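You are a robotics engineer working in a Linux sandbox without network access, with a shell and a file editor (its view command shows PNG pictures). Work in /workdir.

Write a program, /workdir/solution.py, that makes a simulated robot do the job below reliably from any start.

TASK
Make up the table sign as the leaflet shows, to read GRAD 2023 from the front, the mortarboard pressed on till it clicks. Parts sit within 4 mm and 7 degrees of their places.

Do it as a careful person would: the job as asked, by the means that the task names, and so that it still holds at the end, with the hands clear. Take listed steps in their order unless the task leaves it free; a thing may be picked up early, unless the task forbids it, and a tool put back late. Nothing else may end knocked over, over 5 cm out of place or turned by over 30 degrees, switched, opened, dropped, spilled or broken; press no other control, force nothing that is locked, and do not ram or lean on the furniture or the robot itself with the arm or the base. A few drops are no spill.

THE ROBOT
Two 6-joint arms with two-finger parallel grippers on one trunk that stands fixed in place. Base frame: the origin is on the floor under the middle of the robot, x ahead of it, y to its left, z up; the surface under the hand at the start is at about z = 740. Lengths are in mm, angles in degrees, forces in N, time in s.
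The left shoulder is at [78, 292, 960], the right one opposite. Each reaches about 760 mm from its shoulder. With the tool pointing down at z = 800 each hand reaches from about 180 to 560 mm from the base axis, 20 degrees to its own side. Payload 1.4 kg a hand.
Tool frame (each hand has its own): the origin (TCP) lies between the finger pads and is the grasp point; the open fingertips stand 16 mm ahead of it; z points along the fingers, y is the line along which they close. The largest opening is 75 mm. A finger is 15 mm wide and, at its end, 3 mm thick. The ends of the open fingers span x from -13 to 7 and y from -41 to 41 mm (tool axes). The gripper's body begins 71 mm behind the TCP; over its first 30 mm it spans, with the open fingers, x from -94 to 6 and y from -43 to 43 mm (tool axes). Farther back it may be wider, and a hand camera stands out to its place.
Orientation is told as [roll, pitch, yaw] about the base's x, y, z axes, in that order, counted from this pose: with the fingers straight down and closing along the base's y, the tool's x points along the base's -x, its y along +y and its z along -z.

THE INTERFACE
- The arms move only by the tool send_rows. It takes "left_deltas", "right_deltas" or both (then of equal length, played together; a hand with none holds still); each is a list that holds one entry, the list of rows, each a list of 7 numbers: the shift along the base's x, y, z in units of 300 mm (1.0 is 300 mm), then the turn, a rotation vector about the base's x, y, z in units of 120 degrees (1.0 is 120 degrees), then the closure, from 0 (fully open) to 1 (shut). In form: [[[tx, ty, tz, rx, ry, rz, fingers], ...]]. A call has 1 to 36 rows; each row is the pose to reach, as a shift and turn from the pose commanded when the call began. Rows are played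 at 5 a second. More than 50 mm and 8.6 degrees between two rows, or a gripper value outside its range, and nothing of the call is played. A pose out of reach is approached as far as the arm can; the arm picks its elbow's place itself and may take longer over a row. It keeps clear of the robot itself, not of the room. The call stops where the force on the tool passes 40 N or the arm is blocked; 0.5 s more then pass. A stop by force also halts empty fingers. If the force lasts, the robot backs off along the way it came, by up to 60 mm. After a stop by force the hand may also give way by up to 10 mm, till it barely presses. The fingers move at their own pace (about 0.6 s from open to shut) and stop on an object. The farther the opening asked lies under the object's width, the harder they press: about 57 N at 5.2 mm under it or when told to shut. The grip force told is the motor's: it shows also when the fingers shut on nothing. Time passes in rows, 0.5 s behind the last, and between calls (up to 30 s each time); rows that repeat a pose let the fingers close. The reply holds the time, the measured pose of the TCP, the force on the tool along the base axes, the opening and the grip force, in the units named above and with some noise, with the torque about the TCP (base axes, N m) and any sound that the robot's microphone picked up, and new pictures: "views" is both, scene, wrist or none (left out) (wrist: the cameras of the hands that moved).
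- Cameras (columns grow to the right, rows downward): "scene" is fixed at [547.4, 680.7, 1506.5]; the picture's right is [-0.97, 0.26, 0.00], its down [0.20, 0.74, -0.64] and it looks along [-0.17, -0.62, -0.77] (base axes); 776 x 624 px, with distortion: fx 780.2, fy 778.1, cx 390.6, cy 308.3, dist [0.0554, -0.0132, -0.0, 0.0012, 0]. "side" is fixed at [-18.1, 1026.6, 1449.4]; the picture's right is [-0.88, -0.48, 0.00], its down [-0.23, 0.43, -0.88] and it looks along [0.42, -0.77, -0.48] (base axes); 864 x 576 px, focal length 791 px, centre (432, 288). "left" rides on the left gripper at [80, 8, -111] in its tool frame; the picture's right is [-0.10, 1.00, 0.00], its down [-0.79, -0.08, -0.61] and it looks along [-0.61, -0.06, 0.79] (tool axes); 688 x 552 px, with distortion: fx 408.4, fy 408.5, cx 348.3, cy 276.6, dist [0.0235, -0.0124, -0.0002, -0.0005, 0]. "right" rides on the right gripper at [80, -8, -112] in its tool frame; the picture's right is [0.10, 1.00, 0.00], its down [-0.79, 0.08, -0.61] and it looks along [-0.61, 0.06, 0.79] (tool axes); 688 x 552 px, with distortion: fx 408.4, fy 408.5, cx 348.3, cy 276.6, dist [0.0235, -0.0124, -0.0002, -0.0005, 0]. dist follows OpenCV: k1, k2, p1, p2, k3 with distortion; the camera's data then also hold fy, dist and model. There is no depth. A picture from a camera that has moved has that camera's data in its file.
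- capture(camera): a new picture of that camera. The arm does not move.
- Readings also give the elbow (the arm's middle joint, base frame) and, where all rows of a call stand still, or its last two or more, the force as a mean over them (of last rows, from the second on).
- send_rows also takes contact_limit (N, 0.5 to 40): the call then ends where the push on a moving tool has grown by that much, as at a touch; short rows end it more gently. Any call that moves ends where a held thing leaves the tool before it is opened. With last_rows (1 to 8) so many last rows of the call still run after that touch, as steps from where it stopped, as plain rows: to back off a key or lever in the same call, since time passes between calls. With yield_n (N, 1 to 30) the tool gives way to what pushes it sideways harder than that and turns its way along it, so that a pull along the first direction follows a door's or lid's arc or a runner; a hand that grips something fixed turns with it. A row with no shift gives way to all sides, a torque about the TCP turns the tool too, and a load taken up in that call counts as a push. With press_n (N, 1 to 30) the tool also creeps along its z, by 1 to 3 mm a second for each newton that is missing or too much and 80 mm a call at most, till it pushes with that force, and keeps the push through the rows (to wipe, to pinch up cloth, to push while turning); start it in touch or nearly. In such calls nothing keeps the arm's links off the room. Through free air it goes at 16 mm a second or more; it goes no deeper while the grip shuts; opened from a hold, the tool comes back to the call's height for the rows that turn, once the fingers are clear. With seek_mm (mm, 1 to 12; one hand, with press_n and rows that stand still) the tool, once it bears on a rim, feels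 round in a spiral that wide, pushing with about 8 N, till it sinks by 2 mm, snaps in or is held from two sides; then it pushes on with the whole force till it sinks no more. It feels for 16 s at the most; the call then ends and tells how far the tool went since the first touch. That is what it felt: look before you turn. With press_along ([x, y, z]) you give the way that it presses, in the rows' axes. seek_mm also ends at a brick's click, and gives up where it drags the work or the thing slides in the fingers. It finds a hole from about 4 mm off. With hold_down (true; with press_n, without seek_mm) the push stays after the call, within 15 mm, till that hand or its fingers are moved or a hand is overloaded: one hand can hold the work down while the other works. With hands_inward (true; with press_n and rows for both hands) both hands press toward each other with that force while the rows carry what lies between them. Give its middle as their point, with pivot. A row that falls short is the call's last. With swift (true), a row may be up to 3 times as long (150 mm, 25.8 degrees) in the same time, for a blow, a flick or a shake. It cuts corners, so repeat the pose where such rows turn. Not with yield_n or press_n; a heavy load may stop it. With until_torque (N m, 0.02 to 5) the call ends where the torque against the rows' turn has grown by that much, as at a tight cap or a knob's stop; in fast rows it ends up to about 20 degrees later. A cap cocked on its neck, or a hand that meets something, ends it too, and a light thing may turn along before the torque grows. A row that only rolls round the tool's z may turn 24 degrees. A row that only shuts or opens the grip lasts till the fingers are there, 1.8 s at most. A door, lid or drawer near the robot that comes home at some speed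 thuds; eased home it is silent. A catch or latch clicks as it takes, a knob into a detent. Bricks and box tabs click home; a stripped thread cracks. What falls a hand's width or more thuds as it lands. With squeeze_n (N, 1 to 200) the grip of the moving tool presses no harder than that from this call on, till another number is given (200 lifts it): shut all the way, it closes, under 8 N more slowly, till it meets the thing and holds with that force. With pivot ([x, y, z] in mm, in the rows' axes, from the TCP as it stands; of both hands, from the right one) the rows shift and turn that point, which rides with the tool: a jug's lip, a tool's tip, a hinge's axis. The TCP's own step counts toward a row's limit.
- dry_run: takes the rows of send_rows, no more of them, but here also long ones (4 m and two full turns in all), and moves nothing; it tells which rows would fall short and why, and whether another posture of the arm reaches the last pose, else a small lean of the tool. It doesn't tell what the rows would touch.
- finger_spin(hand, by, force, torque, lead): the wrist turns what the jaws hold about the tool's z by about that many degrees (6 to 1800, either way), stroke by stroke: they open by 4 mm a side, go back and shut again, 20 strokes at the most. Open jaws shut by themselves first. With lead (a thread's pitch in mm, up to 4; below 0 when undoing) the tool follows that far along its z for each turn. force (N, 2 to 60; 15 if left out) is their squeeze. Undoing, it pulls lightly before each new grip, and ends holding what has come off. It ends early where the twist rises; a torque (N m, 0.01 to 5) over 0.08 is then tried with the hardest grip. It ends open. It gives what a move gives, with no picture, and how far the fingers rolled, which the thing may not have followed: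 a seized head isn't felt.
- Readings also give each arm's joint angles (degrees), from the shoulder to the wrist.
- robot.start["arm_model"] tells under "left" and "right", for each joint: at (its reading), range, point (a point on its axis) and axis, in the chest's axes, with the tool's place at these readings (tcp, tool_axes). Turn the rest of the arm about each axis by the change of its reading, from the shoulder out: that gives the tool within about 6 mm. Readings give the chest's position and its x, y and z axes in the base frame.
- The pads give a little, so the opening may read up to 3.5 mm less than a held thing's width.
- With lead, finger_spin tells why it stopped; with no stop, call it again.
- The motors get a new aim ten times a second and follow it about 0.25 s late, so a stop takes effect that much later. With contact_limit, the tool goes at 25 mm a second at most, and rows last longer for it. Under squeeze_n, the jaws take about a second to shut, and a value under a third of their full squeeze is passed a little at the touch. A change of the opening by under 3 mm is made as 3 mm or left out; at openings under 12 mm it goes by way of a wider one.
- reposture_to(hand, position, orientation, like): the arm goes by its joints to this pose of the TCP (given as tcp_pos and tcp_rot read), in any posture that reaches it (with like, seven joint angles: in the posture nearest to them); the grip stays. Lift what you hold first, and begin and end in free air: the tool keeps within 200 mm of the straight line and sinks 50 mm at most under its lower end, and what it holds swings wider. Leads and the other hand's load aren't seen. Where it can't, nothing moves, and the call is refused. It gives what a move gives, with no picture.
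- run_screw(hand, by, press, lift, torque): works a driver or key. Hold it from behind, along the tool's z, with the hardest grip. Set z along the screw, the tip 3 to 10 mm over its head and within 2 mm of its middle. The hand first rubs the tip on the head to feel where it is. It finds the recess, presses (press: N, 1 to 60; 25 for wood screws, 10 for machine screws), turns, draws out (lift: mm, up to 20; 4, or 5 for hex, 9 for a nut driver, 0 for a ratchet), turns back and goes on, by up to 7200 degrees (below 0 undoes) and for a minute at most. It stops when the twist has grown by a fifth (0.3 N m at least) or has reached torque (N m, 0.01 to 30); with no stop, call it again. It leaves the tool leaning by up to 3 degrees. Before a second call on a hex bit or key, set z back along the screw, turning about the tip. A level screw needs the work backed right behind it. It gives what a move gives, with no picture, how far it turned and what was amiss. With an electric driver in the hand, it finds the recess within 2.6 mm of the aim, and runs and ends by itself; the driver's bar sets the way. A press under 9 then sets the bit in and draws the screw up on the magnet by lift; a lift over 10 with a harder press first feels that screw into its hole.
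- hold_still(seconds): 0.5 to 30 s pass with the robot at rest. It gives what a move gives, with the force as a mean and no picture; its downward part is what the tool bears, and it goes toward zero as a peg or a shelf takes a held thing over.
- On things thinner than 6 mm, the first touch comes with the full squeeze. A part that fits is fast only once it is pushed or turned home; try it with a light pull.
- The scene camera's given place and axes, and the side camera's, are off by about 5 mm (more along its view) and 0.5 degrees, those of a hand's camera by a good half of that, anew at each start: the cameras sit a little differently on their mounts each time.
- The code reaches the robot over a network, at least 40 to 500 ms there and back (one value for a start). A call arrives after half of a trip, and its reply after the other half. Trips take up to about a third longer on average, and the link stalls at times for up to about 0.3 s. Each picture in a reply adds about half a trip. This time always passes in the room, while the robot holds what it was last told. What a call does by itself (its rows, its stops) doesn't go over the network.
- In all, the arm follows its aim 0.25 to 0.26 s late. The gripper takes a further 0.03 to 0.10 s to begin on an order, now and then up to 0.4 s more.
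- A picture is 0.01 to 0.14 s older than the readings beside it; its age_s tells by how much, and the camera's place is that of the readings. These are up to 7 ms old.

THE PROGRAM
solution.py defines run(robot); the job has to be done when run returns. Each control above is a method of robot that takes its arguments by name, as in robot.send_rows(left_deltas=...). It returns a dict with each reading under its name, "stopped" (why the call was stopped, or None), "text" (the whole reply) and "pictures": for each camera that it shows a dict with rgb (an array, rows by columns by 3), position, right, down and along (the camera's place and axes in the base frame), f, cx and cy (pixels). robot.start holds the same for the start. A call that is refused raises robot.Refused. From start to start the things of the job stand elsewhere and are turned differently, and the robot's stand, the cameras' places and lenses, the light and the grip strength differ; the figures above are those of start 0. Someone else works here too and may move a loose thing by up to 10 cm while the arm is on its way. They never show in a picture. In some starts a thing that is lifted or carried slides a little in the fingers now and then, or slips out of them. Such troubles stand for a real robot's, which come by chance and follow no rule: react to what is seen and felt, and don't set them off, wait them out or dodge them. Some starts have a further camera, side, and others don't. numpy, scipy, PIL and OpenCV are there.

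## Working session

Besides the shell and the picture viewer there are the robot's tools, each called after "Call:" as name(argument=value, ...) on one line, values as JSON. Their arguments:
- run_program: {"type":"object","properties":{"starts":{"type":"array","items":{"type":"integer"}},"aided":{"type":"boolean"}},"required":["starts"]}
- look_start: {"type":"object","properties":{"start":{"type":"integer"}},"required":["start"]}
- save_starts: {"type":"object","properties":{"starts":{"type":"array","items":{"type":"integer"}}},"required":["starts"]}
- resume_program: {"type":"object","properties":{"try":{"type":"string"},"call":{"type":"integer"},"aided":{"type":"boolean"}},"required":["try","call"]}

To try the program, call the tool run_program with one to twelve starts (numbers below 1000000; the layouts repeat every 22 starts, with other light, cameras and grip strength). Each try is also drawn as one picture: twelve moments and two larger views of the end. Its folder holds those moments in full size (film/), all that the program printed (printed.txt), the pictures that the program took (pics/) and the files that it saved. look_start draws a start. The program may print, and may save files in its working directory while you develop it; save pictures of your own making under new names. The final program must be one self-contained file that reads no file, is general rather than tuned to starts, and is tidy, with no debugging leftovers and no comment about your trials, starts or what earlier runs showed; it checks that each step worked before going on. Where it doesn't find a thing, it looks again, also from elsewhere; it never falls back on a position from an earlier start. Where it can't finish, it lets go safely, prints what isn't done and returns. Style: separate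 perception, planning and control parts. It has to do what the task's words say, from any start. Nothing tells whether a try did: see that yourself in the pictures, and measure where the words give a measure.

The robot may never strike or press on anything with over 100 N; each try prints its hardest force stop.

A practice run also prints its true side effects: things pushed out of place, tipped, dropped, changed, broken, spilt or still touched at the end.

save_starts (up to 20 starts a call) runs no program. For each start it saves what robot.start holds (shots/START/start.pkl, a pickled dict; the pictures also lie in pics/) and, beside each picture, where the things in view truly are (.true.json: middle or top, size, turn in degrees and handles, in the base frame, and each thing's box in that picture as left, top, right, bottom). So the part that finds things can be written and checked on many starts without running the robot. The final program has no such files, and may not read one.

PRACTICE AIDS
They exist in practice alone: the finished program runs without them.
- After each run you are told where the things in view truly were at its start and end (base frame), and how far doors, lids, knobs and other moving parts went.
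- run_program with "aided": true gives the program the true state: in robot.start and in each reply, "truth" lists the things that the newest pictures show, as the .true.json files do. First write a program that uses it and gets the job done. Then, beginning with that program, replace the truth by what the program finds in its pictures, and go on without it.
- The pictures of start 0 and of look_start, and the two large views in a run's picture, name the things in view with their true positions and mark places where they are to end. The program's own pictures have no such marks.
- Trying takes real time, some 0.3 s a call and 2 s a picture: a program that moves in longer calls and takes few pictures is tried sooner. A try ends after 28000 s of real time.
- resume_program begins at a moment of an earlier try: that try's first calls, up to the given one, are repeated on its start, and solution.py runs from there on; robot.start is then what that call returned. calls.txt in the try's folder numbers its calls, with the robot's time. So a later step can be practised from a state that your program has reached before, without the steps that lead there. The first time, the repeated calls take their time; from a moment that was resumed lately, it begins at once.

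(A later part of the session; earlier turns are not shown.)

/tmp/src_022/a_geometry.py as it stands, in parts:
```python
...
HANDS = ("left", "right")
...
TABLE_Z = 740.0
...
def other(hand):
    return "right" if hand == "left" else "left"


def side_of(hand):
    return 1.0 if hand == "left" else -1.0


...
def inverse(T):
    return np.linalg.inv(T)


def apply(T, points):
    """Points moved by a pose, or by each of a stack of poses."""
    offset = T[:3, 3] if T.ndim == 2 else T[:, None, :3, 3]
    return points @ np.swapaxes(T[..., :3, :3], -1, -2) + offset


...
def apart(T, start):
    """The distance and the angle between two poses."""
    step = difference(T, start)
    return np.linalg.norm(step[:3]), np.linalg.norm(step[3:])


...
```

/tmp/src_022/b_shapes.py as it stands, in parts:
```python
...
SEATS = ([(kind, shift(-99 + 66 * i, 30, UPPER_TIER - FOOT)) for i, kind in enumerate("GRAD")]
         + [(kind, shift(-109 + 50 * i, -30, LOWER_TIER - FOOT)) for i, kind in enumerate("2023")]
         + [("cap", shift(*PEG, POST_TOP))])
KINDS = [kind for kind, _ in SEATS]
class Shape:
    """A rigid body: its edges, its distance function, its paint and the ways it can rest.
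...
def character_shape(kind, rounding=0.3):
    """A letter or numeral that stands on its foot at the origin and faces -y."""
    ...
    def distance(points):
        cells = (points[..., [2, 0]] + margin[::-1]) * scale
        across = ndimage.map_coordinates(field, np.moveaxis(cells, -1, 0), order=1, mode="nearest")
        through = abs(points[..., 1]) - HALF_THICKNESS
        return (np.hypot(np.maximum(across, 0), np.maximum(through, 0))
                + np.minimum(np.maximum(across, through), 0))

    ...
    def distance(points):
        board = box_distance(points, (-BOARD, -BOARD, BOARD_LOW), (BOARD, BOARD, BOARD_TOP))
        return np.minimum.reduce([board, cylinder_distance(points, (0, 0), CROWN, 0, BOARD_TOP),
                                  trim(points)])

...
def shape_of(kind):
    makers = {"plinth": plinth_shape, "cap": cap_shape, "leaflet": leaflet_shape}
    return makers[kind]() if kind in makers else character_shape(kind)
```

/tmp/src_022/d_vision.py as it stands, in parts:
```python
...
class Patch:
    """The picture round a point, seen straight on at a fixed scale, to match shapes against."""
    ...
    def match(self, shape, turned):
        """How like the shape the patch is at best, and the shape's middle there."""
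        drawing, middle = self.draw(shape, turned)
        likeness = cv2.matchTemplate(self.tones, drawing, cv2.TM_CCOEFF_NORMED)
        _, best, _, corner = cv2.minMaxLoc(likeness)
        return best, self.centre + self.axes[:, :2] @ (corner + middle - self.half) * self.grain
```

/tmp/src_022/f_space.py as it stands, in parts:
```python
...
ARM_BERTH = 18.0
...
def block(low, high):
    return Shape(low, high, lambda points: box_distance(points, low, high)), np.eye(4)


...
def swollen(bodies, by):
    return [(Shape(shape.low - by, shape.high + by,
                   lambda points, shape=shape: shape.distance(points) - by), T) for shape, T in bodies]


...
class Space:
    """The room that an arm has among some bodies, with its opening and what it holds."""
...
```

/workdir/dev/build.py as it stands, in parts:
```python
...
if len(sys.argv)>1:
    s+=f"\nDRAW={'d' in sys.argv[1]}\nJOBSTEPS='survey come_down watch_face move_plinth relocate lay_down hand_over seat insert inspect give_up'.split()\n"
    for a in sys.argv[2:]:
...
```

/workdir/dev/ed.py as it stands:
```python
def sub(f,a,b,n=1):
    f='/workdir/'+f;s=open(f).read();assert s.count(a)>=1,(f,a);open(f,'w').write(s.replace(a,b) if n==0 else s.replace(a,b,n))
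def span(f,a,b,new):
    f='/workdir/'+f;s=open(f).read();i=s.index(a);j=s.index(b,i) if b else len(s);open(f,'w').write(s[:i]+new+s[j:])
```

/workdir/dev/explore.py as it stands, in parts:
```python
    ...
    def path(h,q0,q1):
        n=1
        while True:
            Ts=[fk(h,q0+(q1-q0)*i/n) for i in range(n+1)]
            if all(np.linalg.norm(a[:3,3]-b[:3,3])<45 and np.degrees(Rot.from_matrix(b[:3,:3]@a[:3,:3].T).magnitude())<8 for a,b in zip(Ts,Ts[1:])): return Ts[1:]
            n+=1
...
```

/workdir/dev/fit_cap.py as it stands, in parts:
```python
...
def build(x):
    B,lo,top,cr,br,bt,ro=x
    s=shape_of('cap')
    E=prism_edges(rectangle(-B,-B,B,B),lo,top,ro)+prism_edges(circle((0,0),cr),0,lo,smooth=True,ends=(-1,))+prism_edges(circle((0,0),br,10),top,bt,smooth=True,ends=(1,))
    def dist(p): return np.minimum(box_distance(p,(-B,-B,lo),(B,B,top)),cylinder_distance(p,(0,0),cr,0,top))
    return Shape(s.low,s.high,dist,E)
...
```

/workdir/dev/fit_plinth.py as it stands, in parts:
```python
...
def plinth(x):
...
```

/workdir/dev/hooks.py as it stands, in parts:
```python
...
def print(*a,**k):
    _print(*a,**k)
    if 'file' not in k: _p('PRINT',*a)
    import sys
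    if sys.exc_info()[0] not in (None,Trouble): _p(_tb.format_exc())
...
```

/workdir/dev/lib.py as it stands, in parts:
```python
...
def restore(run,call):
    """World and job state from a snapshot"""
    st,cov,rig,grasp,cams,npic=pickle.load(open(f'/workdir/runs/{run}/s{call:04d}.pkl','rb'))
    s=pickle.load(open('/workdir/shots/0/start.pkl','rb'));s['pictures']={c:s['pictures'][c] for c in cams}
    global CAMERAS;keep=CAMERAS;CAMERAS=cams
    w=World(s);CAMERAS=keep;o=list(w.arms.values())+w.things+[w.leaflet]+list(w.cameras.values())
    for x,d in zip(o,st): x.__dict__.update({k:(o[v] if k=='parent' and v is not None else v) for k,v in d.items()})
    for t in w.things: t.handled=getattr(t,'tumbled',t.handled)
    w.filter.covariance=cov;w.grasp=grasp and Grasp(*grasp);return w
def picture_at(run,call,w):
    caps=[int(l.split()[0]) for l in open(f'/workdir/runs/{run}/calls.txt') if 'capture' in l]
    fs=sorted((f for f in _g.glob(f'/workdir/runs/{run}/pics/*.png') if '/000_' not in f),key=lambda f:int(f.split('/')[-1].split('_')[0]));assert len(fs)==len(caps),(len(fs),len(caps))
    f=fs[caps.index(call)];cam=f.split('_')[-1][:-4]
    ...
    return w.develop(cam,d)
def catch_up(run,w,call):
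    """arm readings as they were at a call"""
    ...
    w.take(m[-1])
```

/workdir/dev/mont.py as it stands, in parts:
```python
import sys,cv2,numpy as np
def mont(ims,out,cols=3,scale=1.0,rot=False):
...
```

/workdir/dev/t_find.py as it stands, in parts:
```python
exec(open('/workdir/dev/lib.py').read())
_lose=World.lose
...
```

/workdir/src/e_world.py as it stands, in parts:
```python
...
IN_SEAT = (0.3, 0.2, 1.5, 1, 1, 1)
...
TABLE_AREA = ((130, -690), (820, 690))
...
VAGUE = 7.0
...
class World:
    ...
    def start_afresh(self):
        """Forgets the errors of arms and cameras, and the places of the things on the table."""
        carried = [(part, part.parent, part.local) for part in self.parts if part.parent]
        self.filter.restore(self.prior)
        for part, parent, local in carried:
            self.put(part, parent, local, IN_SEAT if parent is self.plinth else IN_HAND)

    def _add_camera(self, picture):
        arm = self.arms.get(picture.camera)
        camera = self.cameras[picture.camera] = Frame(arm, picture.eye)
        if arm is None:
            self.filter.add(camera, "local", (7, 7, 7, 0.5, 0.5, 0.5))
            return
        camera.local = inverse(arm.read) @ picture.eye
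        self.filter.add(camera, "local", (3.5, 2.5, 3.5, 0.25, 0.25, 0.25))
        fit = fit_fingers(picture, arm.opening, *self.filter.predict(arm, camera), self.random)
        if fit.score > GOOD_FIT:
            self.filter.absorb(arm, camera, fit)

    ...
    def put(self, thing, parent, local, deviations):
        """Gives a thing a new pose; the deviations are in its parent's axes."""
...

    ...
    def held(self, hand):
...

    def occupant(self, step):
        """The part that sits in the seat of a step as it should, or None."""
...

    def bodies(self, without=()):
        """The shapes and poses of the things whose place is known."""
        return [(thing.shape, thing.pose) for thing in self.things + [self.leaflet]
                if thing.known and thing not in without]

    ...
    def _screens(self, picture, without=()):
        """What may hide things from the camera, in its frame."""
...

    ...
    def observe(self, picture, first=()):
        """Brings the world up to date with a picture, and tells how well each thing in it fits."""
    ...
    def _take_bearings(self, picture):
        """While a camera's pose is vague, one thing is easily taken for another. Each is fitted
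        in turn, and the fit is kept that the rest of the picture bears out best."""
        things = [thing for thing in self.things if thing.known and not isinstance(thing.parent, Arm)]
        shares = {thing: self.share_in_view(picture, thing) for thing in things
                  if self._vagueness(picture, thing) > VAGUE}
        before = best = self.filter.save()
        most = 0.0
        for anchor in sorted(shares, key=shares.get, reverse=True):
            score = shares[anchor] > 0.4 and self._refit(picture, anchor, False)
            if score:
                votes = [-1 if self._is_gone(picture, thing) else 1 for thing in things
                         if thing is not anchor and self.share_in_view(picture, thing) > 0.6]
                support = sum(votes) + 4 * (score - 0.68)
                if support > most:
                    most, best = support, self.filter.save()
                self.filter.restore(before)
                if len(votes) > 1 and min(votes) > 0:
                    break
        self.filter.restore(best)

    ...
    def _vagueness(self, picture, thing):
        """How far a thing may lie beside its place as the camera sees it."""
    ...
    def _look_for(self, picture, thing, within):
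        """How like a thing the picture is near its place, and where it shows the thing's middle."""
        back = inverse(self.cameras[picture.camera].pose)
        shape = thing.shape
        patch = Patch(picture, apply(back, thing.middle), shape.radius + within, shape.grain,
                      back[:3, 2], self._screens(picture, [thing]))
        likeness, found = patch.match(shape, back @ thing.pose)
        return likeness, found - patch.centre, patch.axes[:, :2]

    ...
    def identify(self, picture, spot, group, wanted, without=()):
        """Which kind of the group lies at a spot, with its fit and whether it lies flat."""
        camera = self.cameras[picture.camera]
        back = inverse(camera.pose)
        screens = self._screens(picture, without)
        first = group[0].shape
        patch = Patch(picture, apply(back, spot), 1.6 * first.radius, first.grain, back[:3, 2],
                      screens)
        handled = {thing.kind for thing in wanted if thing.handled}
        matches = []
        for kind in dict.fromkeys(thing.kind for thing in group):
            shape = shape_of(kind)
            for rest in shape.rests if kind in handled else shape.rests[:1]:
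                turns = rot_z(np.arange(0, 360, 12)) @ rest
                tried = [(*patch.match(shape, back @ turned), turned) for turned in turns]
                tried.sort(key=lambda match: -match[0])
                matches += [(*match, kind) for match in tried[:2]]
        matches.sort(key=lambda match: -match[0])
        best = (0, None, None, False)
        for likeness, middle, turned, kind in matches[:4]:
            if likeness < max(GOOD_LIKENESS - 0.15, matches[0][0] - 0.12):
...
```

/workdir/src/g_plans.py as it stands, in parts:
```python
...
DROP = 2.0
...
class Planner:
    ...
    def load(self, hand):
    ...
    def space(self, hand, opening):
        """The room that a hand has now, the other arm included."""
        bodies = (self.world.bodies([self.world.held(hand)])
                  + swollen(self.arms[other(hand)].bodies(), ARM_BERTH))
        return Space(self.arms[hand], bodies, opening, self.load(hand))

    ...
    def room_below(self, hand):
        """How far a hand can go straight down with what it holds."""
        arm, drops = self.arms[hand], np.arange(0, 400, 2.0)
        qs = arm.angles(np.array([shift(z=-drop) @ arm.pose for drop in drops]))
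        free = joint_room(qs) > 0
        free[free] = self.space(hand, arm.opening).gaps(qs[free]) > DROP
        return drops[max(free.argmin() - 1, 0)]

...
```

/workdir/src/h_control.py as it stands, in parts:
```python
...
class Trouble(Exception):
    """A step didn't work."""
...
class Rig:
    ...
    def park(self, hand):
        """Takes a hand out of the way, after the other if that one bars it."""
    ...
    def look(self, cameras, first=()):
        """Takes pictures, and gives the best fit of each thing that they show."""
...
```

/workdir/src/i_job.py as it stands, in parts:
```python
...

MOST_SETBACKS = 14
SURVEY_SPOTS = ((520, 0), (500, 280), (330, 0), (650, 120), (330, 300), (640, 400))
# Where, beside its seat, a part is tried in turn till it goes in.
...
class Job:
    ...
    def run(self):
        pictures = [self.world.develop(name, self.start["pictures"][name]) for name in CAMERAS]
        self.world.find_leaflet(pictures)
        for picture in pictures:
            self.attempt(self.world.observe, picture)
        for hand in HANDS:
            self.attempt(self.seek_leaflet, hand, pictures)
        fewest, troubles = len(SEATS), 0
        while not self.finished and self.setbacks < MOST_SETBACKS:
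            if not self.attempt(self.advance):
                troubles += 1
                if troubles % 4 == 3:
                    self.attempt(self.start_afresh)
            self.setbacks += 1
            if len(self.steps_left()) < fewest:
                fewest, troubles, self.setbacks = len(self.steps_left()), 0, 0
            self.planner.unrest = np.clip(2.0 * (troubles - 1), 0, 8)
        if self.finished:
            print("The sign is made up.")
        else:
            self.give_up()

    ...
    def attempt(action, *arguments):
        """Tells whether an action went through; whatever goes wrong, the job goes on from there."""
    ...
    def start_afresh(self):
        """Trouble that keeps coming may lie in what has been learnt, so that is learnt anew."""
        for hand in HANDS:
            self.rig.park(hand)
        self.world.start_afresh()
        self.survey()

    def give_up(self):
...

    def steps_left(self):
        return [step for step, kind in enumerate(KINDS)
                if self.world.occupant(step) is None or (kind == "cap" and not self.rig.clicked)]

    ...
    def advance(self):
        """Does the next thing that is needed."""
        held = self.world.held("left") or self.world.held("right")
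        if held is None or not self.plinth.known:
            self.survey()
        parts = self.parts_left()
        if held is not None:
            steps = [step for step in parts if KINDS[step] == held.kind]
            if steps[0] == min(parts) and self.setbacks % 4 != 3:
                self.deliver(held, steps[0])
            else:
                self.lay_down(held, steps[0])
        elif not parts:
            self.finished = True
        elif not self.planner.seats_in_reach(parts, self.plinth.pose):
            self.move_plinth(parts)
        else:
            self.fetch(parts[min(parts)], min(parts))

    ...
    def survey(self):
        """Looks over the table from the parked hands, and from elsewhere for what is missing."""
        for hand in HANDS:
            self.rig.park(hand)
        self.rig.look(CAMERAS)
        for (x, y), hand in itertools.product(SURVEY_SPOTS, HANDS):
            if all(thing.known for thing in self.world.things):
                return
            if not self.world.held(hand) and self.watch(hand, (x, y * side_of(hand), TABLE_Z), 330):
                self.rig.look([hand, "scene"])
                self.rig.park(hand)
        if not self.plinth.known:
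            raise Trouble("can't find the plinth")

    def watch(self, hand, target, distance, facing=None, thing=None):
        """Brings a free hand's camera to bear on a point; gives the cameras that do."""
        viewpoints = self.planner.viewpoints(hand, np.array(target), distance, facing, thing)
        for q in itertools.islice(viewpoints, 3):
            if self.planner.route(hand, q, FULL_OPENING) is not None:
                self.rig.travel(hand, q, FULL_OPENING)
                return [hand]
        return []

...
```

```bash
cd /workdir && python3 - <<'E'
exec(open('/workdir/dev/ed.py').read())
sub('dev/lib.py',"s=pickle.load(open('/workdir/shots/0/start.pkl','rb'));","n=run.split('start')[1];n=n if _o.path.exists(f'/workdir/shots/{n}') else 0;s=pickle.load(open(f'/workdir/shots/{n}/start.pkl','rb'));")
E
cat > dev/t_afresh.py <<'E'
exec(open('/workdir/dev/lib.py').read())
import re
for run in sys.argv[1:]:
    calls=[int(m.group(1)) for l in open(f'runs/{run}/log.txt') if (m:=re.match(r'\[(\d+) \d+\] SURVEY',l))]
    caps=[int(l.split()[0]) for l in open(f'runs/{run}/calls.txt') if 'capture' in l]
    for c in calls[1:]:
        if not _o.path.exists(f'runs/{run}/s{c:04d}.pkl'): continue
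        w=restore(run,c);cs=[k for k in caps if k>c][:3]
        if not w.plinth.known: continue
        was={t:t.pose for t in w.things if t.known};n=sum(w.occupant(i) is not None for i in range(9))
        catch_up(run,w,cs[0]);w.start_afresh();t0=time.time();out=[]
        for k in cs:
            p=picture_at(run,k,w);sc=w.observe(p);out.append(f"{p.camera[0]}{len(sc)}"+(f"({sc[w.plinth]:.2f})" if w.plinth in sc else '')+('' if w.plinth.known else '?'))
        print(run,c,'seated',n,'->',sum(w.occupant(i) is not None for i in range(9)),*out,'plinth',np.round(apart(w.plinth.pose,was[w.plinth]),1) if w.plinth.known else 'NOT FOUND',[t.kind for t in w.things if not t.known],f'{time.time()-t0:.0f}s',flush=True)
E
(python3 dev/t_afresh.py 022_start{111,117,118,125} > /tmp/f1 2>&1 &  python3 dev/t_afresh.py 022_start{130,150,153,156,157} > /tmp/f2 2>&1; wait); cat /tmp/f1 /tmp/f2
```

```text
022_start111 22 seated 0 -> 0 s0 l1(0.77) r6 plinth [7.1 0.1] [] 5s
022_start111 65 seated 1 -> 1 s0 l3(0.75) r5 plinth [6.9 0.2] [] 4s
022_start111 113 seated 2 -> 2 s0 l1(0.76) r4 plinth [6.2 0.2] [] 4s
022_start111 124 seated 2 -> 2 s0 l1(0.76) r3 plinth [5.8 0.2] [] 4s
022_start111 171 seated 3 -> 3 s0? l1? r4? plinth NOT FOUND ['plinth', 'G', 'R', 'A'] 3s
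022_start111 216 seated 4 -> 4 s0? l1? r3? plinth NOT FOUND ['plinth', 'G', 'R', 'A', 'D'] 3s
022_start111 263 seated 5 -> 5 s0? l1? r3? plinth NOT FOUND ['plinth', 'G', 'R', 'A', 'D', '2'] 2s
022_start111 318 seated 6 -> 6 s0? l0? r3? plinth NOT FOUND ['plinth', 'G', 'R', 'A', 'D', '0', '2'] 2s
022_start111 363 seated 7 -> 7 s0? l0? r2? plinth NOT FOUND ['plinth', 'G', 'R', 'A', 'D', '2', '0', '2'] 2s
022_start111 416 seated 8 -> 8 s0? l0? r1? plinth NOT FOUND ['plinth', 'G', 'R', 'A', 'D', '2', '0', '2', '3'] 1s
022_start111 435 seated 8 -> 8 s0? l0? r0? plinth NOT FOUND ['plinth', 'G', 'R', 'A', 'D', '2', '0', '2', '3'] 1s
022_start111 453 seated 8 -> 8 s0? l0? r0? plinth NOT FOUND ['plinth', 'G', 'R', 'A', 'D', '2', '0', '2', '3'] 1s
022_start111 477 seated 8 -> 8 s0? l1? r0? plinth NOT FOUND ['plinth', 'G', 'R', 'A', 'D', '2', '0', '2', '3'] 1s
022_start111 509 seated 9 -> 9 s0? l0? r0? plinth NOT FOUND ['plinth', 'G', 'R', 'A', 'D', '2', '0', '2', '3', 'cap'] 1s
022_start117 28 seated 0 -> 0 s0? l0? r2 plinth [2.6 0.2] ['G', 'D'] 6s
022_start117 35 seated 0 -> 0 s0? l0? r1 plinth [3.  0.6] ['D'] 7s
022_start117 82 seated 1 -> 1 s0? l0? r2 plinth [3.8 0.6] ['D'] 6s
022_start117 125 seated 2 -> 2 s0? l0? r3 plinth [5.  0.5] ['D'] 5s
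022_start117 176 seated 3 -> 3 s0? l0? r2? plinth NOT FOUND ['plinth', 'G', 'R', 'A'] 4s
022_start117 218 seated 4 -> 4 s0? l0? r2? plinth NOT FOUND ['plinth', 'G', 'R', 'A', 'D'] 4s
022_start117 266 seated 5 -> 5 s0? l0? r2? plinth NOT FOUND ['plinth', 'G', 'R', 'A', 'D', '2'] 3s
022_start117 310 seated 6 -> 6 s0? l0? r2? plinth NOT FOUND ['plinth', 'G', 'R', 'A', 'D', '2', '0'] 2s
022_start117 357 seated 7 -> 7 s0? l0? r1? plinth NOT FOUND ['plinth', 'G', 'R', 'A', 'D', '2', '0', '2'] 2s
022_start117 413 seated 8 -> 8 s0? l0? r0? plinth NOT FOUND ['plinth', 'G', 'R', 'A', 'D', '2', '0', '2', '3'] 1s
022_start117 431 seated 8 -> 8 s0? l0? r0? plinth NOT FOUND ['plinth', 'G', 'R', 'A', 'D', '2', '0', '2', '3'] 1s
022_start117 467 seated 9 -> 9 s0? l0? r0? plinth NOT FOUND ['plinth', 'G', 'R', 'A', 'D', '2', '0', '2', '3', 'cap'] 1s
022_start118 78 seated 0 -> 0 s0 l3(0.78) r3(0.89) plinth [8.4 0.3] ['0'] 6s
022_start118 85 seated 0 -> 0 s0 l3(0.78) r4(0.89) plinth [8.7 0.2] ['0'] 8s
022_start118 126 seated 1 -> 1 s0 l2(0.89) r4(0.89) plinth [8.8 0.3] ['0'] 6s
022_start118 168 seated 2 -> 2 s0 l2(0.89) r2(0.89) plinth [8.8 0.2] ['0'] 5s
022_start118 215 seated 3 -> 3 s0 l0 r3(0.91) plinth [13.4  0.5] ['0'] 4s
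022_start118 262 seated 4 -> 4 s0? l0? r1? plinth NOT FOUND ['plinth', 'G', 'R', 'A', 'D'] 4s
022_start118 306 seated 5 -> 5 s0? l0? r1? plinth NOT FOUND ['plinth', 'G', 'R', 'A', 'D', '2'] 3s
022_start118 360 seated 6 -> 6 s0? l0? r0? plinth NOT FOUND ['plinth', 'G', 'R', 'A', 'D', '0', '2'] 2s
022_start118 404 seated 7 -> 7 s0? l0? r0? plinth NOT FOUND ['plinth', 'G', 'R', 'A', 'D', '2', '0', '2'] 2s
022_start118 449 seated 8 -> 8 s0? l0? r0? plinth NOT FOUND ['plinth', 'G', 'R', 'A', 'D', '2', '0', '2', '3'] 1s
022_start118 482 seated 9 -> 9 s0? l0? r0? plinth NOT FOUND ['plinth', 'G', 'R', 'A', 'D', '2', '0', '2', '3', 'cap'] 1s
022_start125 76 seated 0 -> 0 s0 l2(0.76) r4 plinth [2.6 0.3] [] 6s
022_start125 122 seated 1 -> 1 s0 l3(0.88) r4 plinth [1.7 0.1] [] 6s
022_start125 169 seated 2 -> 2 s0 l2(0.86) r3 plinth [1.8 0.1] [] 5s
022_start125 215 seated 3 -> 3 s0? l1? r3? plinth NOT FOUND ['plinth', 'G', 'R', 'A'] 5s
022_start125 262 seated 4 -> 4 s0? l0? r3? plinth NOT FOUND ['plinth', 'G', 'R', 'A', 'D'] 4s
022_start125 305 seated 5 -> 5 s0? l0? r3? plinth NOT FOUND ['plinth', 'G', 'R', 'A', 'D', '2'] 4s
022_start125 349 seated 6 -> 6 s0? l0? r2? plinth NOT FOUND ['plinth', 'G', 'R', 'A', 'D', '0', '2'] 3s
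022_start125 391 seated 7 -> 7 s0? l0? r2? plinth NOT FOUND ['plinth', 'G', 'R', 'A', 'D', '2', '0', '2'] 2s
022_start125 434 seated 8 -> 8 s0? l0? r1? plinth NOT FOUND ['plinth', 'G', 'R', 'A', 'D', '2', '0', '2', '3'] 1s
022_start125 464 seated 9 -> 9 s0? l0? r0? plinth NOT FOUND ['plinth', 'G', 'R', 'A', 'D', '2', '0', '2', '3', 'cap'] 1s
022_start130 22 seated 0 -> 0 s0 l3(0.75) r5(0.74) plinth [4.2 0.1] [] 4s
022_start130 68 seated 1 -> 1 s0 l3(0.72) r4(0.76) plinth [4.1 0.2] [] 4s
022_start130 111 seated 2 -> 2 s0? l2? r4? plinth NOT FOUND ['plinth', 'G', 'R'] 4s
022_start130 153 seated 3 -> 3 s0? l1? r3? plinth NOT FOUND ['plinth', 'G', 'R', 'A'] 3s
022_start130 200 seated 4 -> 4 s0? l1? r3? plinth NOT FOUND ['plinth', 'G', 'R', 'A', 'D'] 3s
022_start130 257 seated 5 -> 5 s0? l1? r3? plinth NOT FOUND ['plinth', 'G', 'R', 'A', 'D', '2'] 2s
022_start130 306 seated 6 -> 6 s0? l0? r3? plinth NOT FOUND ['plinth', 'G', 'R', 'A', 'D', '0', '2'] 1s
022_start130 355 seated 7 -> 7 s0? l0? r2? plinth NOT FOUND ['plinth', 'G', 'R', 'A', 'D', '2', '0', '2'] 1s
022_start130 398 seated 8 -> 8 s0? l0? r1? plinth NOT FOUND ['plinth', 'G', 'R', 'A', 'D', '2', '0', '2', '3'] 1s
022_start130 416 seated 8 -> 8 s0? l0? r0? plinth NOT FOUND ['plinth', 'G', 'R', 'A', 'D', '2', '0', '2', '3'] 1s
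022_start130 448 seated 9 -> 9 s0? l0? r0? plinth NOT FOUND ['plinth', 'G', 'R', 'A', 'D', '2', '0', '2', '3', 'cap'] 0s
022_start150 39 seated 0 -> 0 s0? l0? r5? plinth NOT FOUND ['plinth'] 5s
022_start150 76 seated 0 -> 0 s0 l1(0.74) r4 plinth [4.2 0.2] [] 6s
022_start150 118 seated 1 -> 1 s0 l2(0.73) r4 plinth [3.6 0.1] [] 6s
022_start150 160 seated 2 -> 2 s0 l2(0.77) r3 plinth [3.8 0.1] [] 5s
022_start150 215 seated 3 -> 2 s0 l2(0.74) r3 plinth [3.6 0.9] [] 4s
022_start150 234 seated 3 -> 3 s0 l1(0.82) r4 plinth [3.8 0.1] [] 4s
022_start150 279 seated 4 -> 3 s0 l2(0.76) r3 plinth [3.3 0.8] [] 3s
022_start150 324 seated 5 -> 4 s0 l2(0.75) r2 plinth [2.4 0.8] [] 3s
022_start150 369 seated 6 -> 6 s0? l0? r2? plinth NOT FOUND ['plinth', 'G', 'R', 'A', 'D', '0', '2'] 3s
022_start150 422 seated 7 -> 7 s0? l0? r2? plinth NOT FOUND ['plinth', 'G', 'R', 'A', 'D', '2', '0', '2'] 2s
022_start150 476 seated 8 -> 8 s0? l0? r1? plinth NOT FOUND ['plinth', 'G', 'R', 'A', 'D', '2', '0', '2', '3'] 1s
022_start150 512 seated 9 -> 9 s0? l0? r0? plinth NOT FOUND ['plinth', 'G', 'R', 'A', 'D', '2', '0', '2', '3', 'cap'] 1s
022_start153 29 seated 0 -> 0 s0 l4(0.77) r4(0.75) plinth [3.4 0.1] [] 5s
022_start153 96 seated 0 -> 0 s0 l4(0.69) r3 plinth [4.6 0.1] [] 8s
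022_start153 139 seated 1 -> 1 s0 l5(0.80) r3 plinth [4.5 0.3] [] 6s
022_start153 185 seated 2 -> 2 s0 l3(0.83) r1 plinth [6.6 0.4] ['2'] 5s
022_start153 234 seated 3 -> 3 s0 l4(0.83) r1 plinth [3.1 0.1] ['0'] 8s
022_start153 277 seated 4 -> 4 s0? l2? r1? plinth NOT FOUND ['plinth', 'G', 'R', 'A', 'D', '0', '2'] 6s
022_start153 321 seated 5 -> 5 s0? l2? r1? plinth NOT FOUND ['plinth', 'G', 'R', 'A', 'D', '2', '0'] 6s
022_start153 375 seated 6 -> 6 s0? l2? r1? plinth NOT FOUND ['plinth', 'G', 'R', 'A', 'D', '2', '0'] 2s
022_start153 430 seated 7 -> 7 s0? l1? r1? plinth NOT FOUND ['plinth', 'G', 'R', 'A', 'D', '2', '0', '2'] 1s
022_start153 475 seated 8 -> 8 s0? l1? r0? plinth NOT FOUND ['plinth', 'G', 'R', 'A', 'D', '2', '0', '2', '3'] 1s
022_start153 510 seated 9 -> 9 s0? l0? r0? plinth NOT FOUND ['plinth', 'G', 'R', 'A', 'D', '2', '0', '2', '3', 'cap'] 1s
022_start156 54 seated 0 -> 0 s0 l4(0.80) r3(0.87) plinth [1.7 0.1] [] 7s
022_start156 100 seated 1 -> 1 s0 l3(0.82) r0 plinth [3.4 0.2] [] 5s
022_start156 147 seated 2 -> 2 s0 l3(0.83) r2(0.89) plinth [2. 0.] [] 5s
022_start156 193 seated 3 -> 3 s0? l2? r0? plinth NOT FOUND ['plinth', 'G', 'R', 'A'] 5s
022_start156 208 seated 3 -> 3 s0? l1? r1? plinth NOT FOUND ['plinth', 'G', 'R', 'A'] 5s
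022_start156 256 seated 4 -> 4 s0? l1? r1? plinth NOT FOUND ['plinth', 'G', 'R', 'A', 'D'] 4s
022_start156 298 seated 5 -> 5 s0? l1? r0? plinth NOT FOUND ['plinth', 'G', 'R', 'A', 'D', '2'] 4s
022_start156 346 seated 6 -> 6 s0? l1? r2? plinth NOT FOUND ['plinth', 'G', 'R', 'A', 'D', '0', '2'] 3s
022_start156 392 seated 7 -> 7 s0? l0? r1? plinth NOT FOUND ['plinth', 'G', 'R', 'A', 'D', '2', '0', '2'] 2s
022_start156 446 seated 8 -> 8 s0? l0? r0? plinth NOT FOUND ['plinth', 'G', 'R', 'A', 'D', '2', '0', '2', '3'] 1s
022_start156 486 seated 9 -> 9 s0? l0? r0? plinth NOT FOUND ['plinth', 'G', 'R', 'A', 'D', '2', '0', '2', '3', 'cap'] 1s
022_start157 37 seated 0 -> 0 s0 l3 r3(0.76) plinth [1.7 0.1] [] 7s
022_start157 83 seated 1 -> 1 s0? l4? r2? plinth NOT FOUND ['plinth', 'G'] 6s
022_start157 150 seated 2 -> 2 s0? l3? r3? plinth NOT FOUND ['plinth', 'G', 'R'] 4s
022_start157 192 seated 3 -> 3 s0? l3? r2? plinth NOT FOUND ['plinth', 'G', 'R', 'A'] 4s
022_start157 234 seated 4 -> 4 s0? l2? r3? plinth NOT FOUND ['plinth', 'G', 'R', 'A', 'D'] 2s
022_start157 279 seated 5 -> 5 s0? l1? r3? plinth NOT FOUND ['plinth', 'G', 'R', 'A', 'D', '2'] 2s
022_start157 323 seated 6 -> 6 s0? l0? r3? plinth NOT FOUND ['plinth', 'G', 'R', 'A', 'D', '2', '0'] 2s
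022_start157 366 seated 7 -> 7 s0? l0? r2? plinth NOT FOUND ['plinth', 'G', 'R', 'A', 'D', '2', '0', '2'] 1s
022_start157 413 seated 8 -> 8 s0? l0? r1? plinth NOT FOUND ['plinth', 'G', 'R', 'A', 'D', '2', '0', '2', '3'] 1s
022_start157 434 seated 8 -> 8 s0? l1? r0? plinth NOT FOUND ['plinth', 'G', 'R', 'A', 'D', '2', '0', '2', '3'] 1s
022_start157 466 seated 9 -> 9 s0? l0? r0? plinth NOT FOUND ['plinth', 'G', 'R', 'A', 'D', '2', '0', '2', '3', 'cap'] 0s
```

```bash
cd /workdir && cat > /tmp/e.py <<'E'
exec(open('/workdir/dev/ed.py').read())
f='src/b_shapes.py'
sub(f,'''    return makers[kind]() if kind in makers else character_shape(kind)
''','''    return makers[kind]() if kind in makers else character_shape(kind)


@functools.lru_cache(None)
def sign_shape(steps):
    """The plinth with the parts of these steps in their seats, as one body."""
    plinth = shape_of("plinth")
    bodies = [(plinth, np.eye(4))] + [(shape_of(KINDS[step]), SEATS[step][1]) for step in steps]

    def gaps(points):
        return np.array([shape.distance(apply(inverse(T), points)) for shape, T in bodies])

    def paint(points):
        paints = [shape.paint(apply(inverse(T), points)) for shape, T in bodies]
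        return np.choose(gaps(points).argmin(0), paints)

    high = np.max([apply(T, shape.high) for shape, T in bodies], 0)
    return Shape(plinth.low, high, lambda points: gaps(points).min(0), plinth.edges, paint)
''')
f='src/e_world.py'
sub(f,'''    def bodies(self, without=()):
        """The shapes and poses of the things''','''    def whole(self, kind):
        """The shape by which a kind of thing is recognised: the plinth's has what sits in it."""
        if kind != "plinth":
            return shape_of(kind)
        return sign_shape(tuple(step for step in range(len(SEATS)) if self.occupant(step)))

    def bodies(self, without=()):
        """The shapes and poses of the things''')
sub(f,'''        shape = thing.shape
        patch = Patch(picture, apply(back, thing.middle), shape.radius + within, shape.grain,
                      back[:3, 2], self._screens(picture, [thing]))
''','''        shape, own = self.whole(thing.kind), [one for one in self.things if thing in (one, one.parent)]
        patch = Patch(picture, apply(back @ thing.pose, shape.centre), shape.radius + within,
                      shape.grain, back[:3, 2], self._screens(picture, own))
''')
sub(f,'''        first = group[0].shape
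''','''        first = self.whole(group[0].kind)
''')
sub(f,'''            shape = shape_of(kind)
            for rest in''','''            shape = self.whole(kind)
            for rest in''')
sub(f,'''            shape = shape_of(kind)
            ray =''','''            shape = self.whole(kind)
            ray =''')
sub(f,'''                  if self._vagueness(picture, thing) > VAGUE}''','''                  if thing.parent is None and self._vagueness(picture, thing) > VAGUE}''')
E
python3 /tmp/e.py; (python3 dev/t_afresh.py 022_start{111,117,118,125} > /tmp/f1 2>&1 &  python3 dev/t_afresh.py 022_start{130,150,153,156,157} > /tmp/f2 2>&1; wait); cat /tmp/f1 /tmp/f2 | cut -c5-110
```

```text
start111 22 seated 0 -> 0 s0 l1(0.77) r6 plinth [7.1 0.1] [] 5s
start111 65 seated 1 -> 1 s0 l3(0.76) r5 plinth [6.9 0.2] [] 4s
start111 113 seated 2 -> 2 s0 l1(0.76) r4 plinth [6.2 0.1] [] 4s
start111 124 seated 2 -> 2 s0 l1(0.76) r3 plinth [5.8 0.2] [] 3s
start111 171 seated 3 -> 3 s0 l2(0.76) r4 plinth [5.8 0.2] [] 3s
start111 216 seated 4 -> 4 s0 l2(0.77) r3 plinth [5.1 0.1] [] 3s
start111 263 seated 5 -> 5 s0 l2(0.77) r3 plinth [5.3 0.1] [] 2s
start111 318 seated 6 -> 6 s0 l0 r3 plinth [8.8 0.2] [] 2s
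start111 363 seated 7 -> 7 s0 l0 r2 plinth [9.8 0.2] [] 2s
start111 416 seated 8 -> 8 s0 l0 r1 plinth [12.1  0.1] [] 1s
start111 435 seated 8 -> 8 s0 l0 r0 plinth [12.1  0.1] [] 1s
start111 453 seated 8 -> 8 s0 l0 r0 plinth [11.1  0.1] [] 1s
start111 477 seated 8 -> 8 s0 l0 r0 plinth [10.7  0.1] [] 1s
start111 509 seated 9 -> 9 s0 l0 r0 plinth [11.3  0.1] [] 1s
start117 28 seated 0 -> 0 s0? l0? r2 plinth [2.6 0.2] ['G', 'D'] 6s
start117 35 seated 0 -> 0 s0? l0? r1 plinth [3.  0.6] ['D'] 6s
start117 82 seated 1 -> 1 s0? l0? r2 plinth [3.7 0.5] ['D'] 6s
start117 125 seated 2 -> 2 s0? l0? r3 plinth [4.8 0.5] ['D'] 5s
start117 176 seated 3 -> 3 s0? l0? r2 plinth [1.9 0.7] [] 5s
start117 218 seated 4 -> 4 s0? l0? r2 plinth [2.6 0.8] [] 4s
start117 266 seated 5 -> 5 s0? l0? r2 plinth [3.8 0.9] [] 3s
start117 310 seated 6 -> 6 s0? l0? r2 plinth [2.7 0.8] [] 2s
start117 357 seated 7 -> 7 s0? l0? r1 plinth [4.2 1.2] [] 2s
start117 413 seated 8 -> 8 s0? l0? r0 plinth [8.8 2. ] [] 1s
start117 431 seated 8 -> 8 s0? l0? r0 plinth [9.2 1.6] [] 1s
start117 467 seated 9 -> 9 s0? l0? r0 plinth [7.9 2.1] [] 1s
start118 78 seated 0 -> 0 s0 l3(0.78) r3(0.89) plinth [8.4 0.3] ['0'] 6s
start118 85 seated 0 -> 0 s0 l3(0.78) r4(0.89) plinth [8.7 0.2] ['0'] 7s
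start118 126 seated 1 -> 1 s0 l2(0.90) r4(0.89) plinth [8.7 0.3] ['0'] 6s
start118 168 seated 2 -> 2 s0 l2(0.90) r2(0.89) plinth [8.7 0.2] ['0'] 5s
start118 215 seated 3 -> 3 s0 l0 r3(0.91) plinth [13.3  0.5] ['0'] 4s
start118 262 seated 4 -> 4 s0 l0 r2(0.93) plinth [14.   0.4] [] 3s
start118 306 seated 5 -> 5 s0 l0 r2(0.91) plinth [13.3  0.3] [] 5s
start118 360 seated 6 -> 6 s0 l0 r0 plinth [18.3  0.3] [] 4s
start118 404 seated 7 -> 7 s0 l0 r0 plinth [18.7  0.3] [] 1s
start118 449 seated 8 -> 8 s0 l0 r0 plinth [17.8  0.2] [] 1s
start118 482 seated 9 -> 9 s0 l0 r0 plinth [16.8  0.2] [] 1s
start125 76 seated 0 -> 0 s0 l2(0.76) r4 plinth [2.6 0.3] [] 6s
start125 122 seated 1 -> 1 s0 l3(0.88) r4 plinth [1.6 0.1] [] 6s
start125 169 seated 2 -> 2 s0 l2(0.87) r3 plinth [1.8 0.1] [] 5s
start125 215 seated 3 -> 3 s0 l2(0.77) r3 plinth [2.4 0.1] [] 4s
start125 262 seated 4 -> 4 s0? l0? r3? plinth NOT FOUND ['plinth', 'G', 'R', 'A', 'D'] 4s
start125 305 seated 5 -> 5 s0? l0? r3? plinth NOT FOUND ['plinth', 'G', 'R', 'A', 'D', '2'] 3s
start125 349 seated 6 -> 6 s0? l0? r2? plinth NOT FOUND ['plinth', 'G', 'R', 'A', 'D', '0', '2'] 2s
start125 391 seated 7 -> 7 s0? l0? r2? plinth NOT FOUND ['plinth', 'G', 'R', 'A', 'D', '2', '0', '2'] 2s
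start125 434 seated 8 -> 8 s0? l0? r1? plinth NOT FOUND ['plinth', 'G', 'R', 'A', 'D', '2', '0', '2', '3']
start125 464 seated 9 -> 9 s0? l0? r0? plinth NOT FOUND ['plinth', 'G', 'R', 'A', 'D', '2', '0', '2', '3',
start130 22 seated 0 -> 0 s0 l3(0.75) r5(0.74) plinth [4.2 0.1] [] 4s
start130 68 seated 1 -> 1 s0 l0 r4(0.75) plinth [9.5 0.6] [] 4s
start130 111 seated 2 -> 2 s0 l3(0.73) r5(0.76) plinth [4.5 0.1] [] 4s
start130 153 seated 3 -> 3 s0 l3(0.74) r4(0.77) plinth [2.6 0.1] [] 3s
start130 200 seated 4 -> 4 s0 l3(0.71) r4(0.75) plinth [2. 0.] [] 2s
start130 257 seated 5 -> 5 s0 l2(0.70) r4(0.79) plinth [1.4 0.1] [] 2s
start130 306 seated 6 -> 6 s0 l0 r4(0.75) plinth [7.9 0.3] [] 2s
start130 355 seated 7 -> 7 s0 l0 r3(0.76) plinth [8.8 0.4] [] 1s
start130 398 seated 8 -> 8 s0 l0 r2(0.77) plinth [8.7 0.4] [] 1s
start130 416 seated 8 -> 8 s0 l0 r0 plinth [9.7 0.6] ['cap'] 4s
start130 448 seated 9 -> 9 s0 l0 r0 plinth [10.2  0.5] [] 1s
start150 39 seated 0 -> 0 s0? l0? r5? plinth NOT FOUND ['plinth'] 5s
start150 76 seated 0 -> 0 s0 l1(0.74) r4 plinth [4.2 0.2] [] 5s
start150 118 seated 1 -> 1 s0 l2(0.72) r4 plinth [3.6 0.1] [] 5s
start150 160 seated 2 -> 2 s0 l2(0.78) r3 plinth [3.  0.1] [] 4s
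start150 215 seated 3 -> 3 s0 l2(0.77) r3 plinth [2.8 0.1] [] 3s
start150 234 seated 3 -> 3 s0 l1(0.83) r4 plinth [3.9 0.1] [] 3s
start150 279 seated 4 -> 4 s0 l2(0.82) r3 plinth [2.8 0.1] [] 3s
start150 324 seated 5 -> 5 s0 l2(0.83) r2 plinth [3.5 0.1] [] 2s
start150 369 seated 6 -> 6 s0 l1(0.91) r2 plinth [5.  0.2] [] 2s
start150 422 seated 7 -> 7 s0 l0 r2 plinth [3.5 0.1] [] 1s
start150 476 seated 8 -> 8 s0 l0 r1 plinth [4.5 0.1] [] 1s
start150 512 seated 9 -> 9 s0 l0 r0 plinth [3.9 0.1] [] 1s
start153 29 seated 0 -> 0 s0 l4(0.77) r4(0.75) plinth [3.4 0.1] [] 5s
start153 96 seated 0 -> 0 s0 l4(0.69) r3 plinth [4.6 0.1] [] 8s
start153 139 seated 1 -> 1 s0 l5(0.79) r3 plinth [4.5 0.3] [] 6s
start153 185 seated 2 -> 2 s0 l3(0.83) r1 plinth [3.7 0.2] ['2'] 5s
start153 234 seated 3 -> 3 s0 l4(0.83) r1 plinth [3.1 0.1] ['0'] 8s
start153 277 seated 4 -> 4 s0 l3(0.82) r1 plinth [4.5 0.1] ['0'] 6s
start153 321 seated 5 -> 5 s0 l3(0.88) r1 plinth [3.9 0.2] ['0'] 6s
start153 375 seated 6 -> 6 s0 l3(0.91) r1 plinth [3.5 0.1] [] 3s
start153 430 seated 7 -> 7 s0 l2(0.88) r1 plinth [4.7 0.1] [] 2s
start153 475 seated 8 -> 8 s0 l2(0.87) r0 plinth [4.  0.1] [] 1s
start153 510 seated 9 -> 9 s0 l0 r0 plinth [2.6 0.3] [] 0s
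start156 54 seated 0 -> 0 s0 l4(0.80) r3(0.87) plinth [1.7 0.1] [] 7s
start156 100 seated 1 -> 1 s0 l3(0.82) r0 plinth [3.4 0.2] [] 6s
start156 147 seated 2 -> 2 s0 l3(0.84) r2(0.89) plinth [2. 0.] [] 6s
start156 193 seated 3 -> 3 s0 l3(0.83) r1(0.91) plinth [1.9 0. ] [] 5s
start156 208 seated 3 -> 3 s0 l2(0.83) r2(0.90) plinth [2.2 0. ] [] 5s
start156 256 seated 4 -> 4 s0 l2(0.80) r2(0.93) plinth [2.3 0.1] [] 4s
start156 298 seated 5 -> 5 s0 l2(0.81) r1(0.93) plinth [2.4 0.1] [] 3s
start156 346 seated 6 -> 6 s0 l2(0.81) r2(0.92) plinth [2.4 0.1] [] 2s
start156 392 seated 7 -> 7 s0 l0 r1(0.91) plinth [3.3 0. ] [] 2s
start156 446 seated 8 -> 8 s0 l0 r0 plinth [5.2 0.1] [] 1s
start156 486 seated 9 -> 9 s0 l0 r0 plinth [4.7 0.1] [] 1s
start157 37 seated 0 -> 0 s0 l3 r3(0.76) plinth [1.7 0.1] [] 7s
start157 83 seated 1 -> 1 s0 l4 r4(0.88) plinth [3.  0.1] [] 5s
start157 150 seated 2 -> 2 s0 l3 r4(0.87) plinth [3.6 0.1] [] 3s
start157 192 seated 3 -> 3 s0 l3 r4(0.85) plinth [3.5 0.1] [] 3s
start157 234 seated 4 -> 4 s0 l2 r3(0.84) plinth [5.7 0.1] [] 3s
start157 279 seated 5 -> 5 s0 l1 r4(0.82) plinth [7.6 0.3] [] 2s
start157 323 seated 6 -> 6 s0 l0 r4(0.85) plinth [5.1 0.2] [] 2s
start157 366 seated 7 -> 7 s0 l0 r3(0.85) plinth [5.  0.2] [] 1s
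start157 413 seated 8 -> 8 s0 l0 r2(0.84) plinth [4.9 0.2] [] 1s
start157 434 seated 8 -> 8 s0 l1 r0 plinth [6.2 0.1] [] 1s
start157 466 seated 9 -> 9 s0 l0 r0 plinth [3.2 0.1] [] 1s
```

```bash
cd /workdir && cat > /tmp/e.py <<'E'
exec(open('/workdir/dev/ed.py').read())
f='src/e_world.py'
span(f,'''        carried = [(part''','''    def _add_camera(''','''        seated = [(part, part.local) for part in self.parts if part.parent is self.plinth]
        self.filter.restore(self.prior)
        for part, local in seated:
            self.put(part, self.plinth, local, IN_SEAT)

''')
f='src/g_plans.py'
sub(f,'''        """The room that a hand has now, the other arm included."""
        bodies = (self.world.bodies([self.world.held(hand)])
                  + swollen(self.arms[other(hand)].bodies(), ARM_BERTH))
''','''        """The room that a hand has now. Till the plinth is found, it may stand anywhere."""
        bodies = (self.world.bodies([self.world.held(hand)])
                  + swollen(self.arms[other(hand)].bodies(), ARM_BERTH))
        if not self.world.plinth.known:
            top = TABLE_Z + self.world.whole("plinth").high[2]
            bodies.append(block((*TABLE_AREA[0], 0), (*TABLE_AREA[1], top)))
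''')
sub(f,'''        free[free] = self.space(hand, arm.opening).gaps(qs[free]) > DROP
''','''        space = Space(arm, self.world.bodies([self.world.held(hand)]), arm.opening, self.load(hand))
        free[free] = space.gaps(qs[free]) > DROP
''')
f='src/i_job.py'
span(f,'''        fewest, troubles = len(SEATS), 0''','''        if self.finished:''','''        fewest, troubles, doubts = len(SEATS), 0, 0
        while not self.finished and self.setbacks < MOST_SETBACKS:
            if not self.attempt(self.advance):
                troubles, doubts = troubles + 1, doubts + 1
            self.setbacks += 1
            if len(self.steps_left()) < fewest:
                fewest, troubles, doubts, self.setbacks = len(self.steps_left()), 0, 0, 0
            self.planner.unrest = np.clip(2.0 * (troubles - 1), 0, 8)
            if doubts >= MOST_DOUBTS and not self.held() and self.attempt(self.start_afresh):
                doubts = 0
''')
sub(f,'''MOST_SETBACKS = 14
''','''MOST_SETBACKS, MOST_DOUBTS = 14, 3
''')
sub(f,'''        self.world.start_afresh()
        self.survey()
''','''        self.world.start_afresh()
''')
sub(f,'''    def steps_left(self):''','''    def held(self):
        return self.world.held("left") or self.world.held("right")

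    def steps_left(self):''')
sub(f,'''        held = self.world.held("left") or self.world.held("right")
        if held is None''','''        held = self.held()
        if held is None''')
span(f,'''        for (x, y), hand in itertools.product(SURVEY_SPOTS''','''    def watch(self''','''        for (x, y), hand in itertools.product(SURVEY_SPOTS, HANDS):
            if not all(thing.known for thing in self.world.things):
                self.glance(hand, (x, y * side_of(hand), TABLE_Z))
        for hand in HANDS:
            if not self.plinth.known:
                raise Trouble("can't find the plinth")
            if hand not in self.plinth.witnesses:
                self.glance(hand, self.plinth.middle)

    def glance(self, hand, target):
        if not self.world.held(hand) and self.watch(hand, target, 330, thing=self.plinth):
            self.rig.look([hand, "scene"])
            self.rig.park(hand)

''')
sub('dev/build.py',"survey come_down","survey glance start_afresh come_down")
E
python3 /tmp/e.py; cat dev/t_plan.py; cat dev/sm.py
```

```text
exec(open('/workdir/dev/lib.py').read())
def true_world(s):
    st=pickle.load(open(f'shots/{s}/start.pkl','rb'))
    w=World(st);pics=[w.develop(c,st['pictures'][c]) for c in CAMERAS]
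    w.find_leaflet(pics)
    tr=true_things(s)
    for s2 in (s+22,):
        if len(tr)<10 and s2<40: tr+=[t for t in true_things(s2) if not any(apart(t[1],u[1])[0]<10 for u in tr)]
    for k,T in sorted(tr,key=lambda t:t[1][1,3]):
        t=next((t for t in w.things if t.kind==k and t.local is None),None)
        if t: w.put(t,None,T,NUDGED)
    return w
def gname(g):
    L=g.local;p=apply(L,9*Z)
    return f"{'xyz'[np.argmax(abs(L[:3,1]))]}{p.round().astype(int).tolist()}z{L[:3,2].round(1).tolist()}c{np.sign(L[2,0]):+.0f}o{g.opening:.0f}"
if __name__=='__main__':
  for s in map(int,sys.argv[1:]):
    w=true_world(s);pl=Planner(w);t0=time.time()
    parts=dict(enumerate(w.parts));now=w.plinth.pose
    def reloc(i,sl):
        p=parts[i];pk=pl.relocation(p,i,sl)
        if pk is None: return f' [{p.kind} NO RELOC]'
        P=pl.resting_place(p,i,pk.hand,pk.grasp,sl);T=P.pose;w.put(p,None,T,NUDGED)
        return f' [{p.kind}>{T[0,3]:.0f},{T[1,3]:.0f}{"" if P.leads_on else " DEAD"}{"" if abs(T[2,2])<.1 or p.kind=="cap" else " UP"}]'
    msg=f"{s} {now[:2,3].round()} {heading(now[:,0]):.0f}"
    if not pl.seats_in_reach(parts,now):
        sl=pl.slide(parts)
        if sl is None: print(s,'NO SLIDE');continue
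        msg+=f" -> {sl.goal[:2,3].round()} {heading(sl.goal[:,0]):.0f} {sl.reach.hand[0]}{'B' if sl.reach.grasp.width<20 else ''} {'' if pl.seats_in_reach(parts,sl.goal) else 'BADGOAL'}"
        for i in sl.in_the_way: msg+=reloc(i,sl)
        w.put(w.plinth,None,sl.goal,NUDGED)
    for i,p in parts.items():
        if p.known:
            pk=pl.delivery(p,i)
            for _ in range(3):
                if pk is None: msg+=reloc(i,None);pk=pl.delivery(p,i)
            msg+=f' {p.kind}:'+(f'{pk.hand[0]}{pk.merit:.0f}' if pk else 'NONE')
        w.put(p,w.plinth,SEATS[i][1],NUDGED)
    print(msg,f'{time.time()-t0:.1f}s',flush=True)
import sys,re,glob
for r in sys.argv[1:]:
  for d in sorted(glob.glob(f'/workdir/runs/{r}*')):
    out=[]
    for l in open(d+'/log.txt'):
        m=re.match(r'\[(\d+) \d+\]\s+(\S+)\s*(.*)',l)
        if not m: continue
        c,k,rest=m.groups()
        if k=='SEAT': out.append(f" {rest.split()[0]}@{c}")
        elif k=='INSERT': out.append('.')
        elif k=='wiggle': out.append('w')
        elif k in('RELOCATE','LAY_DOWN'): out.append(f" {k[:3].lower()}({rest.split()[0]})")
        elif k=='SLIDE': out.append(' slide')
        elif k=='PRINT': out.append(f" <{c}:{rest.replace('Trouble: ','')}>")
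        elif k=='pic' and 'LOST' in rest: out.append(f" lost{c}{re.search(r'LOST., (.*?])',rest).group(1)}")
        elif k=='!!': out.append(f' !!{c}')
    print(d.split('/')[-1],''.join(out)[:1500])
```

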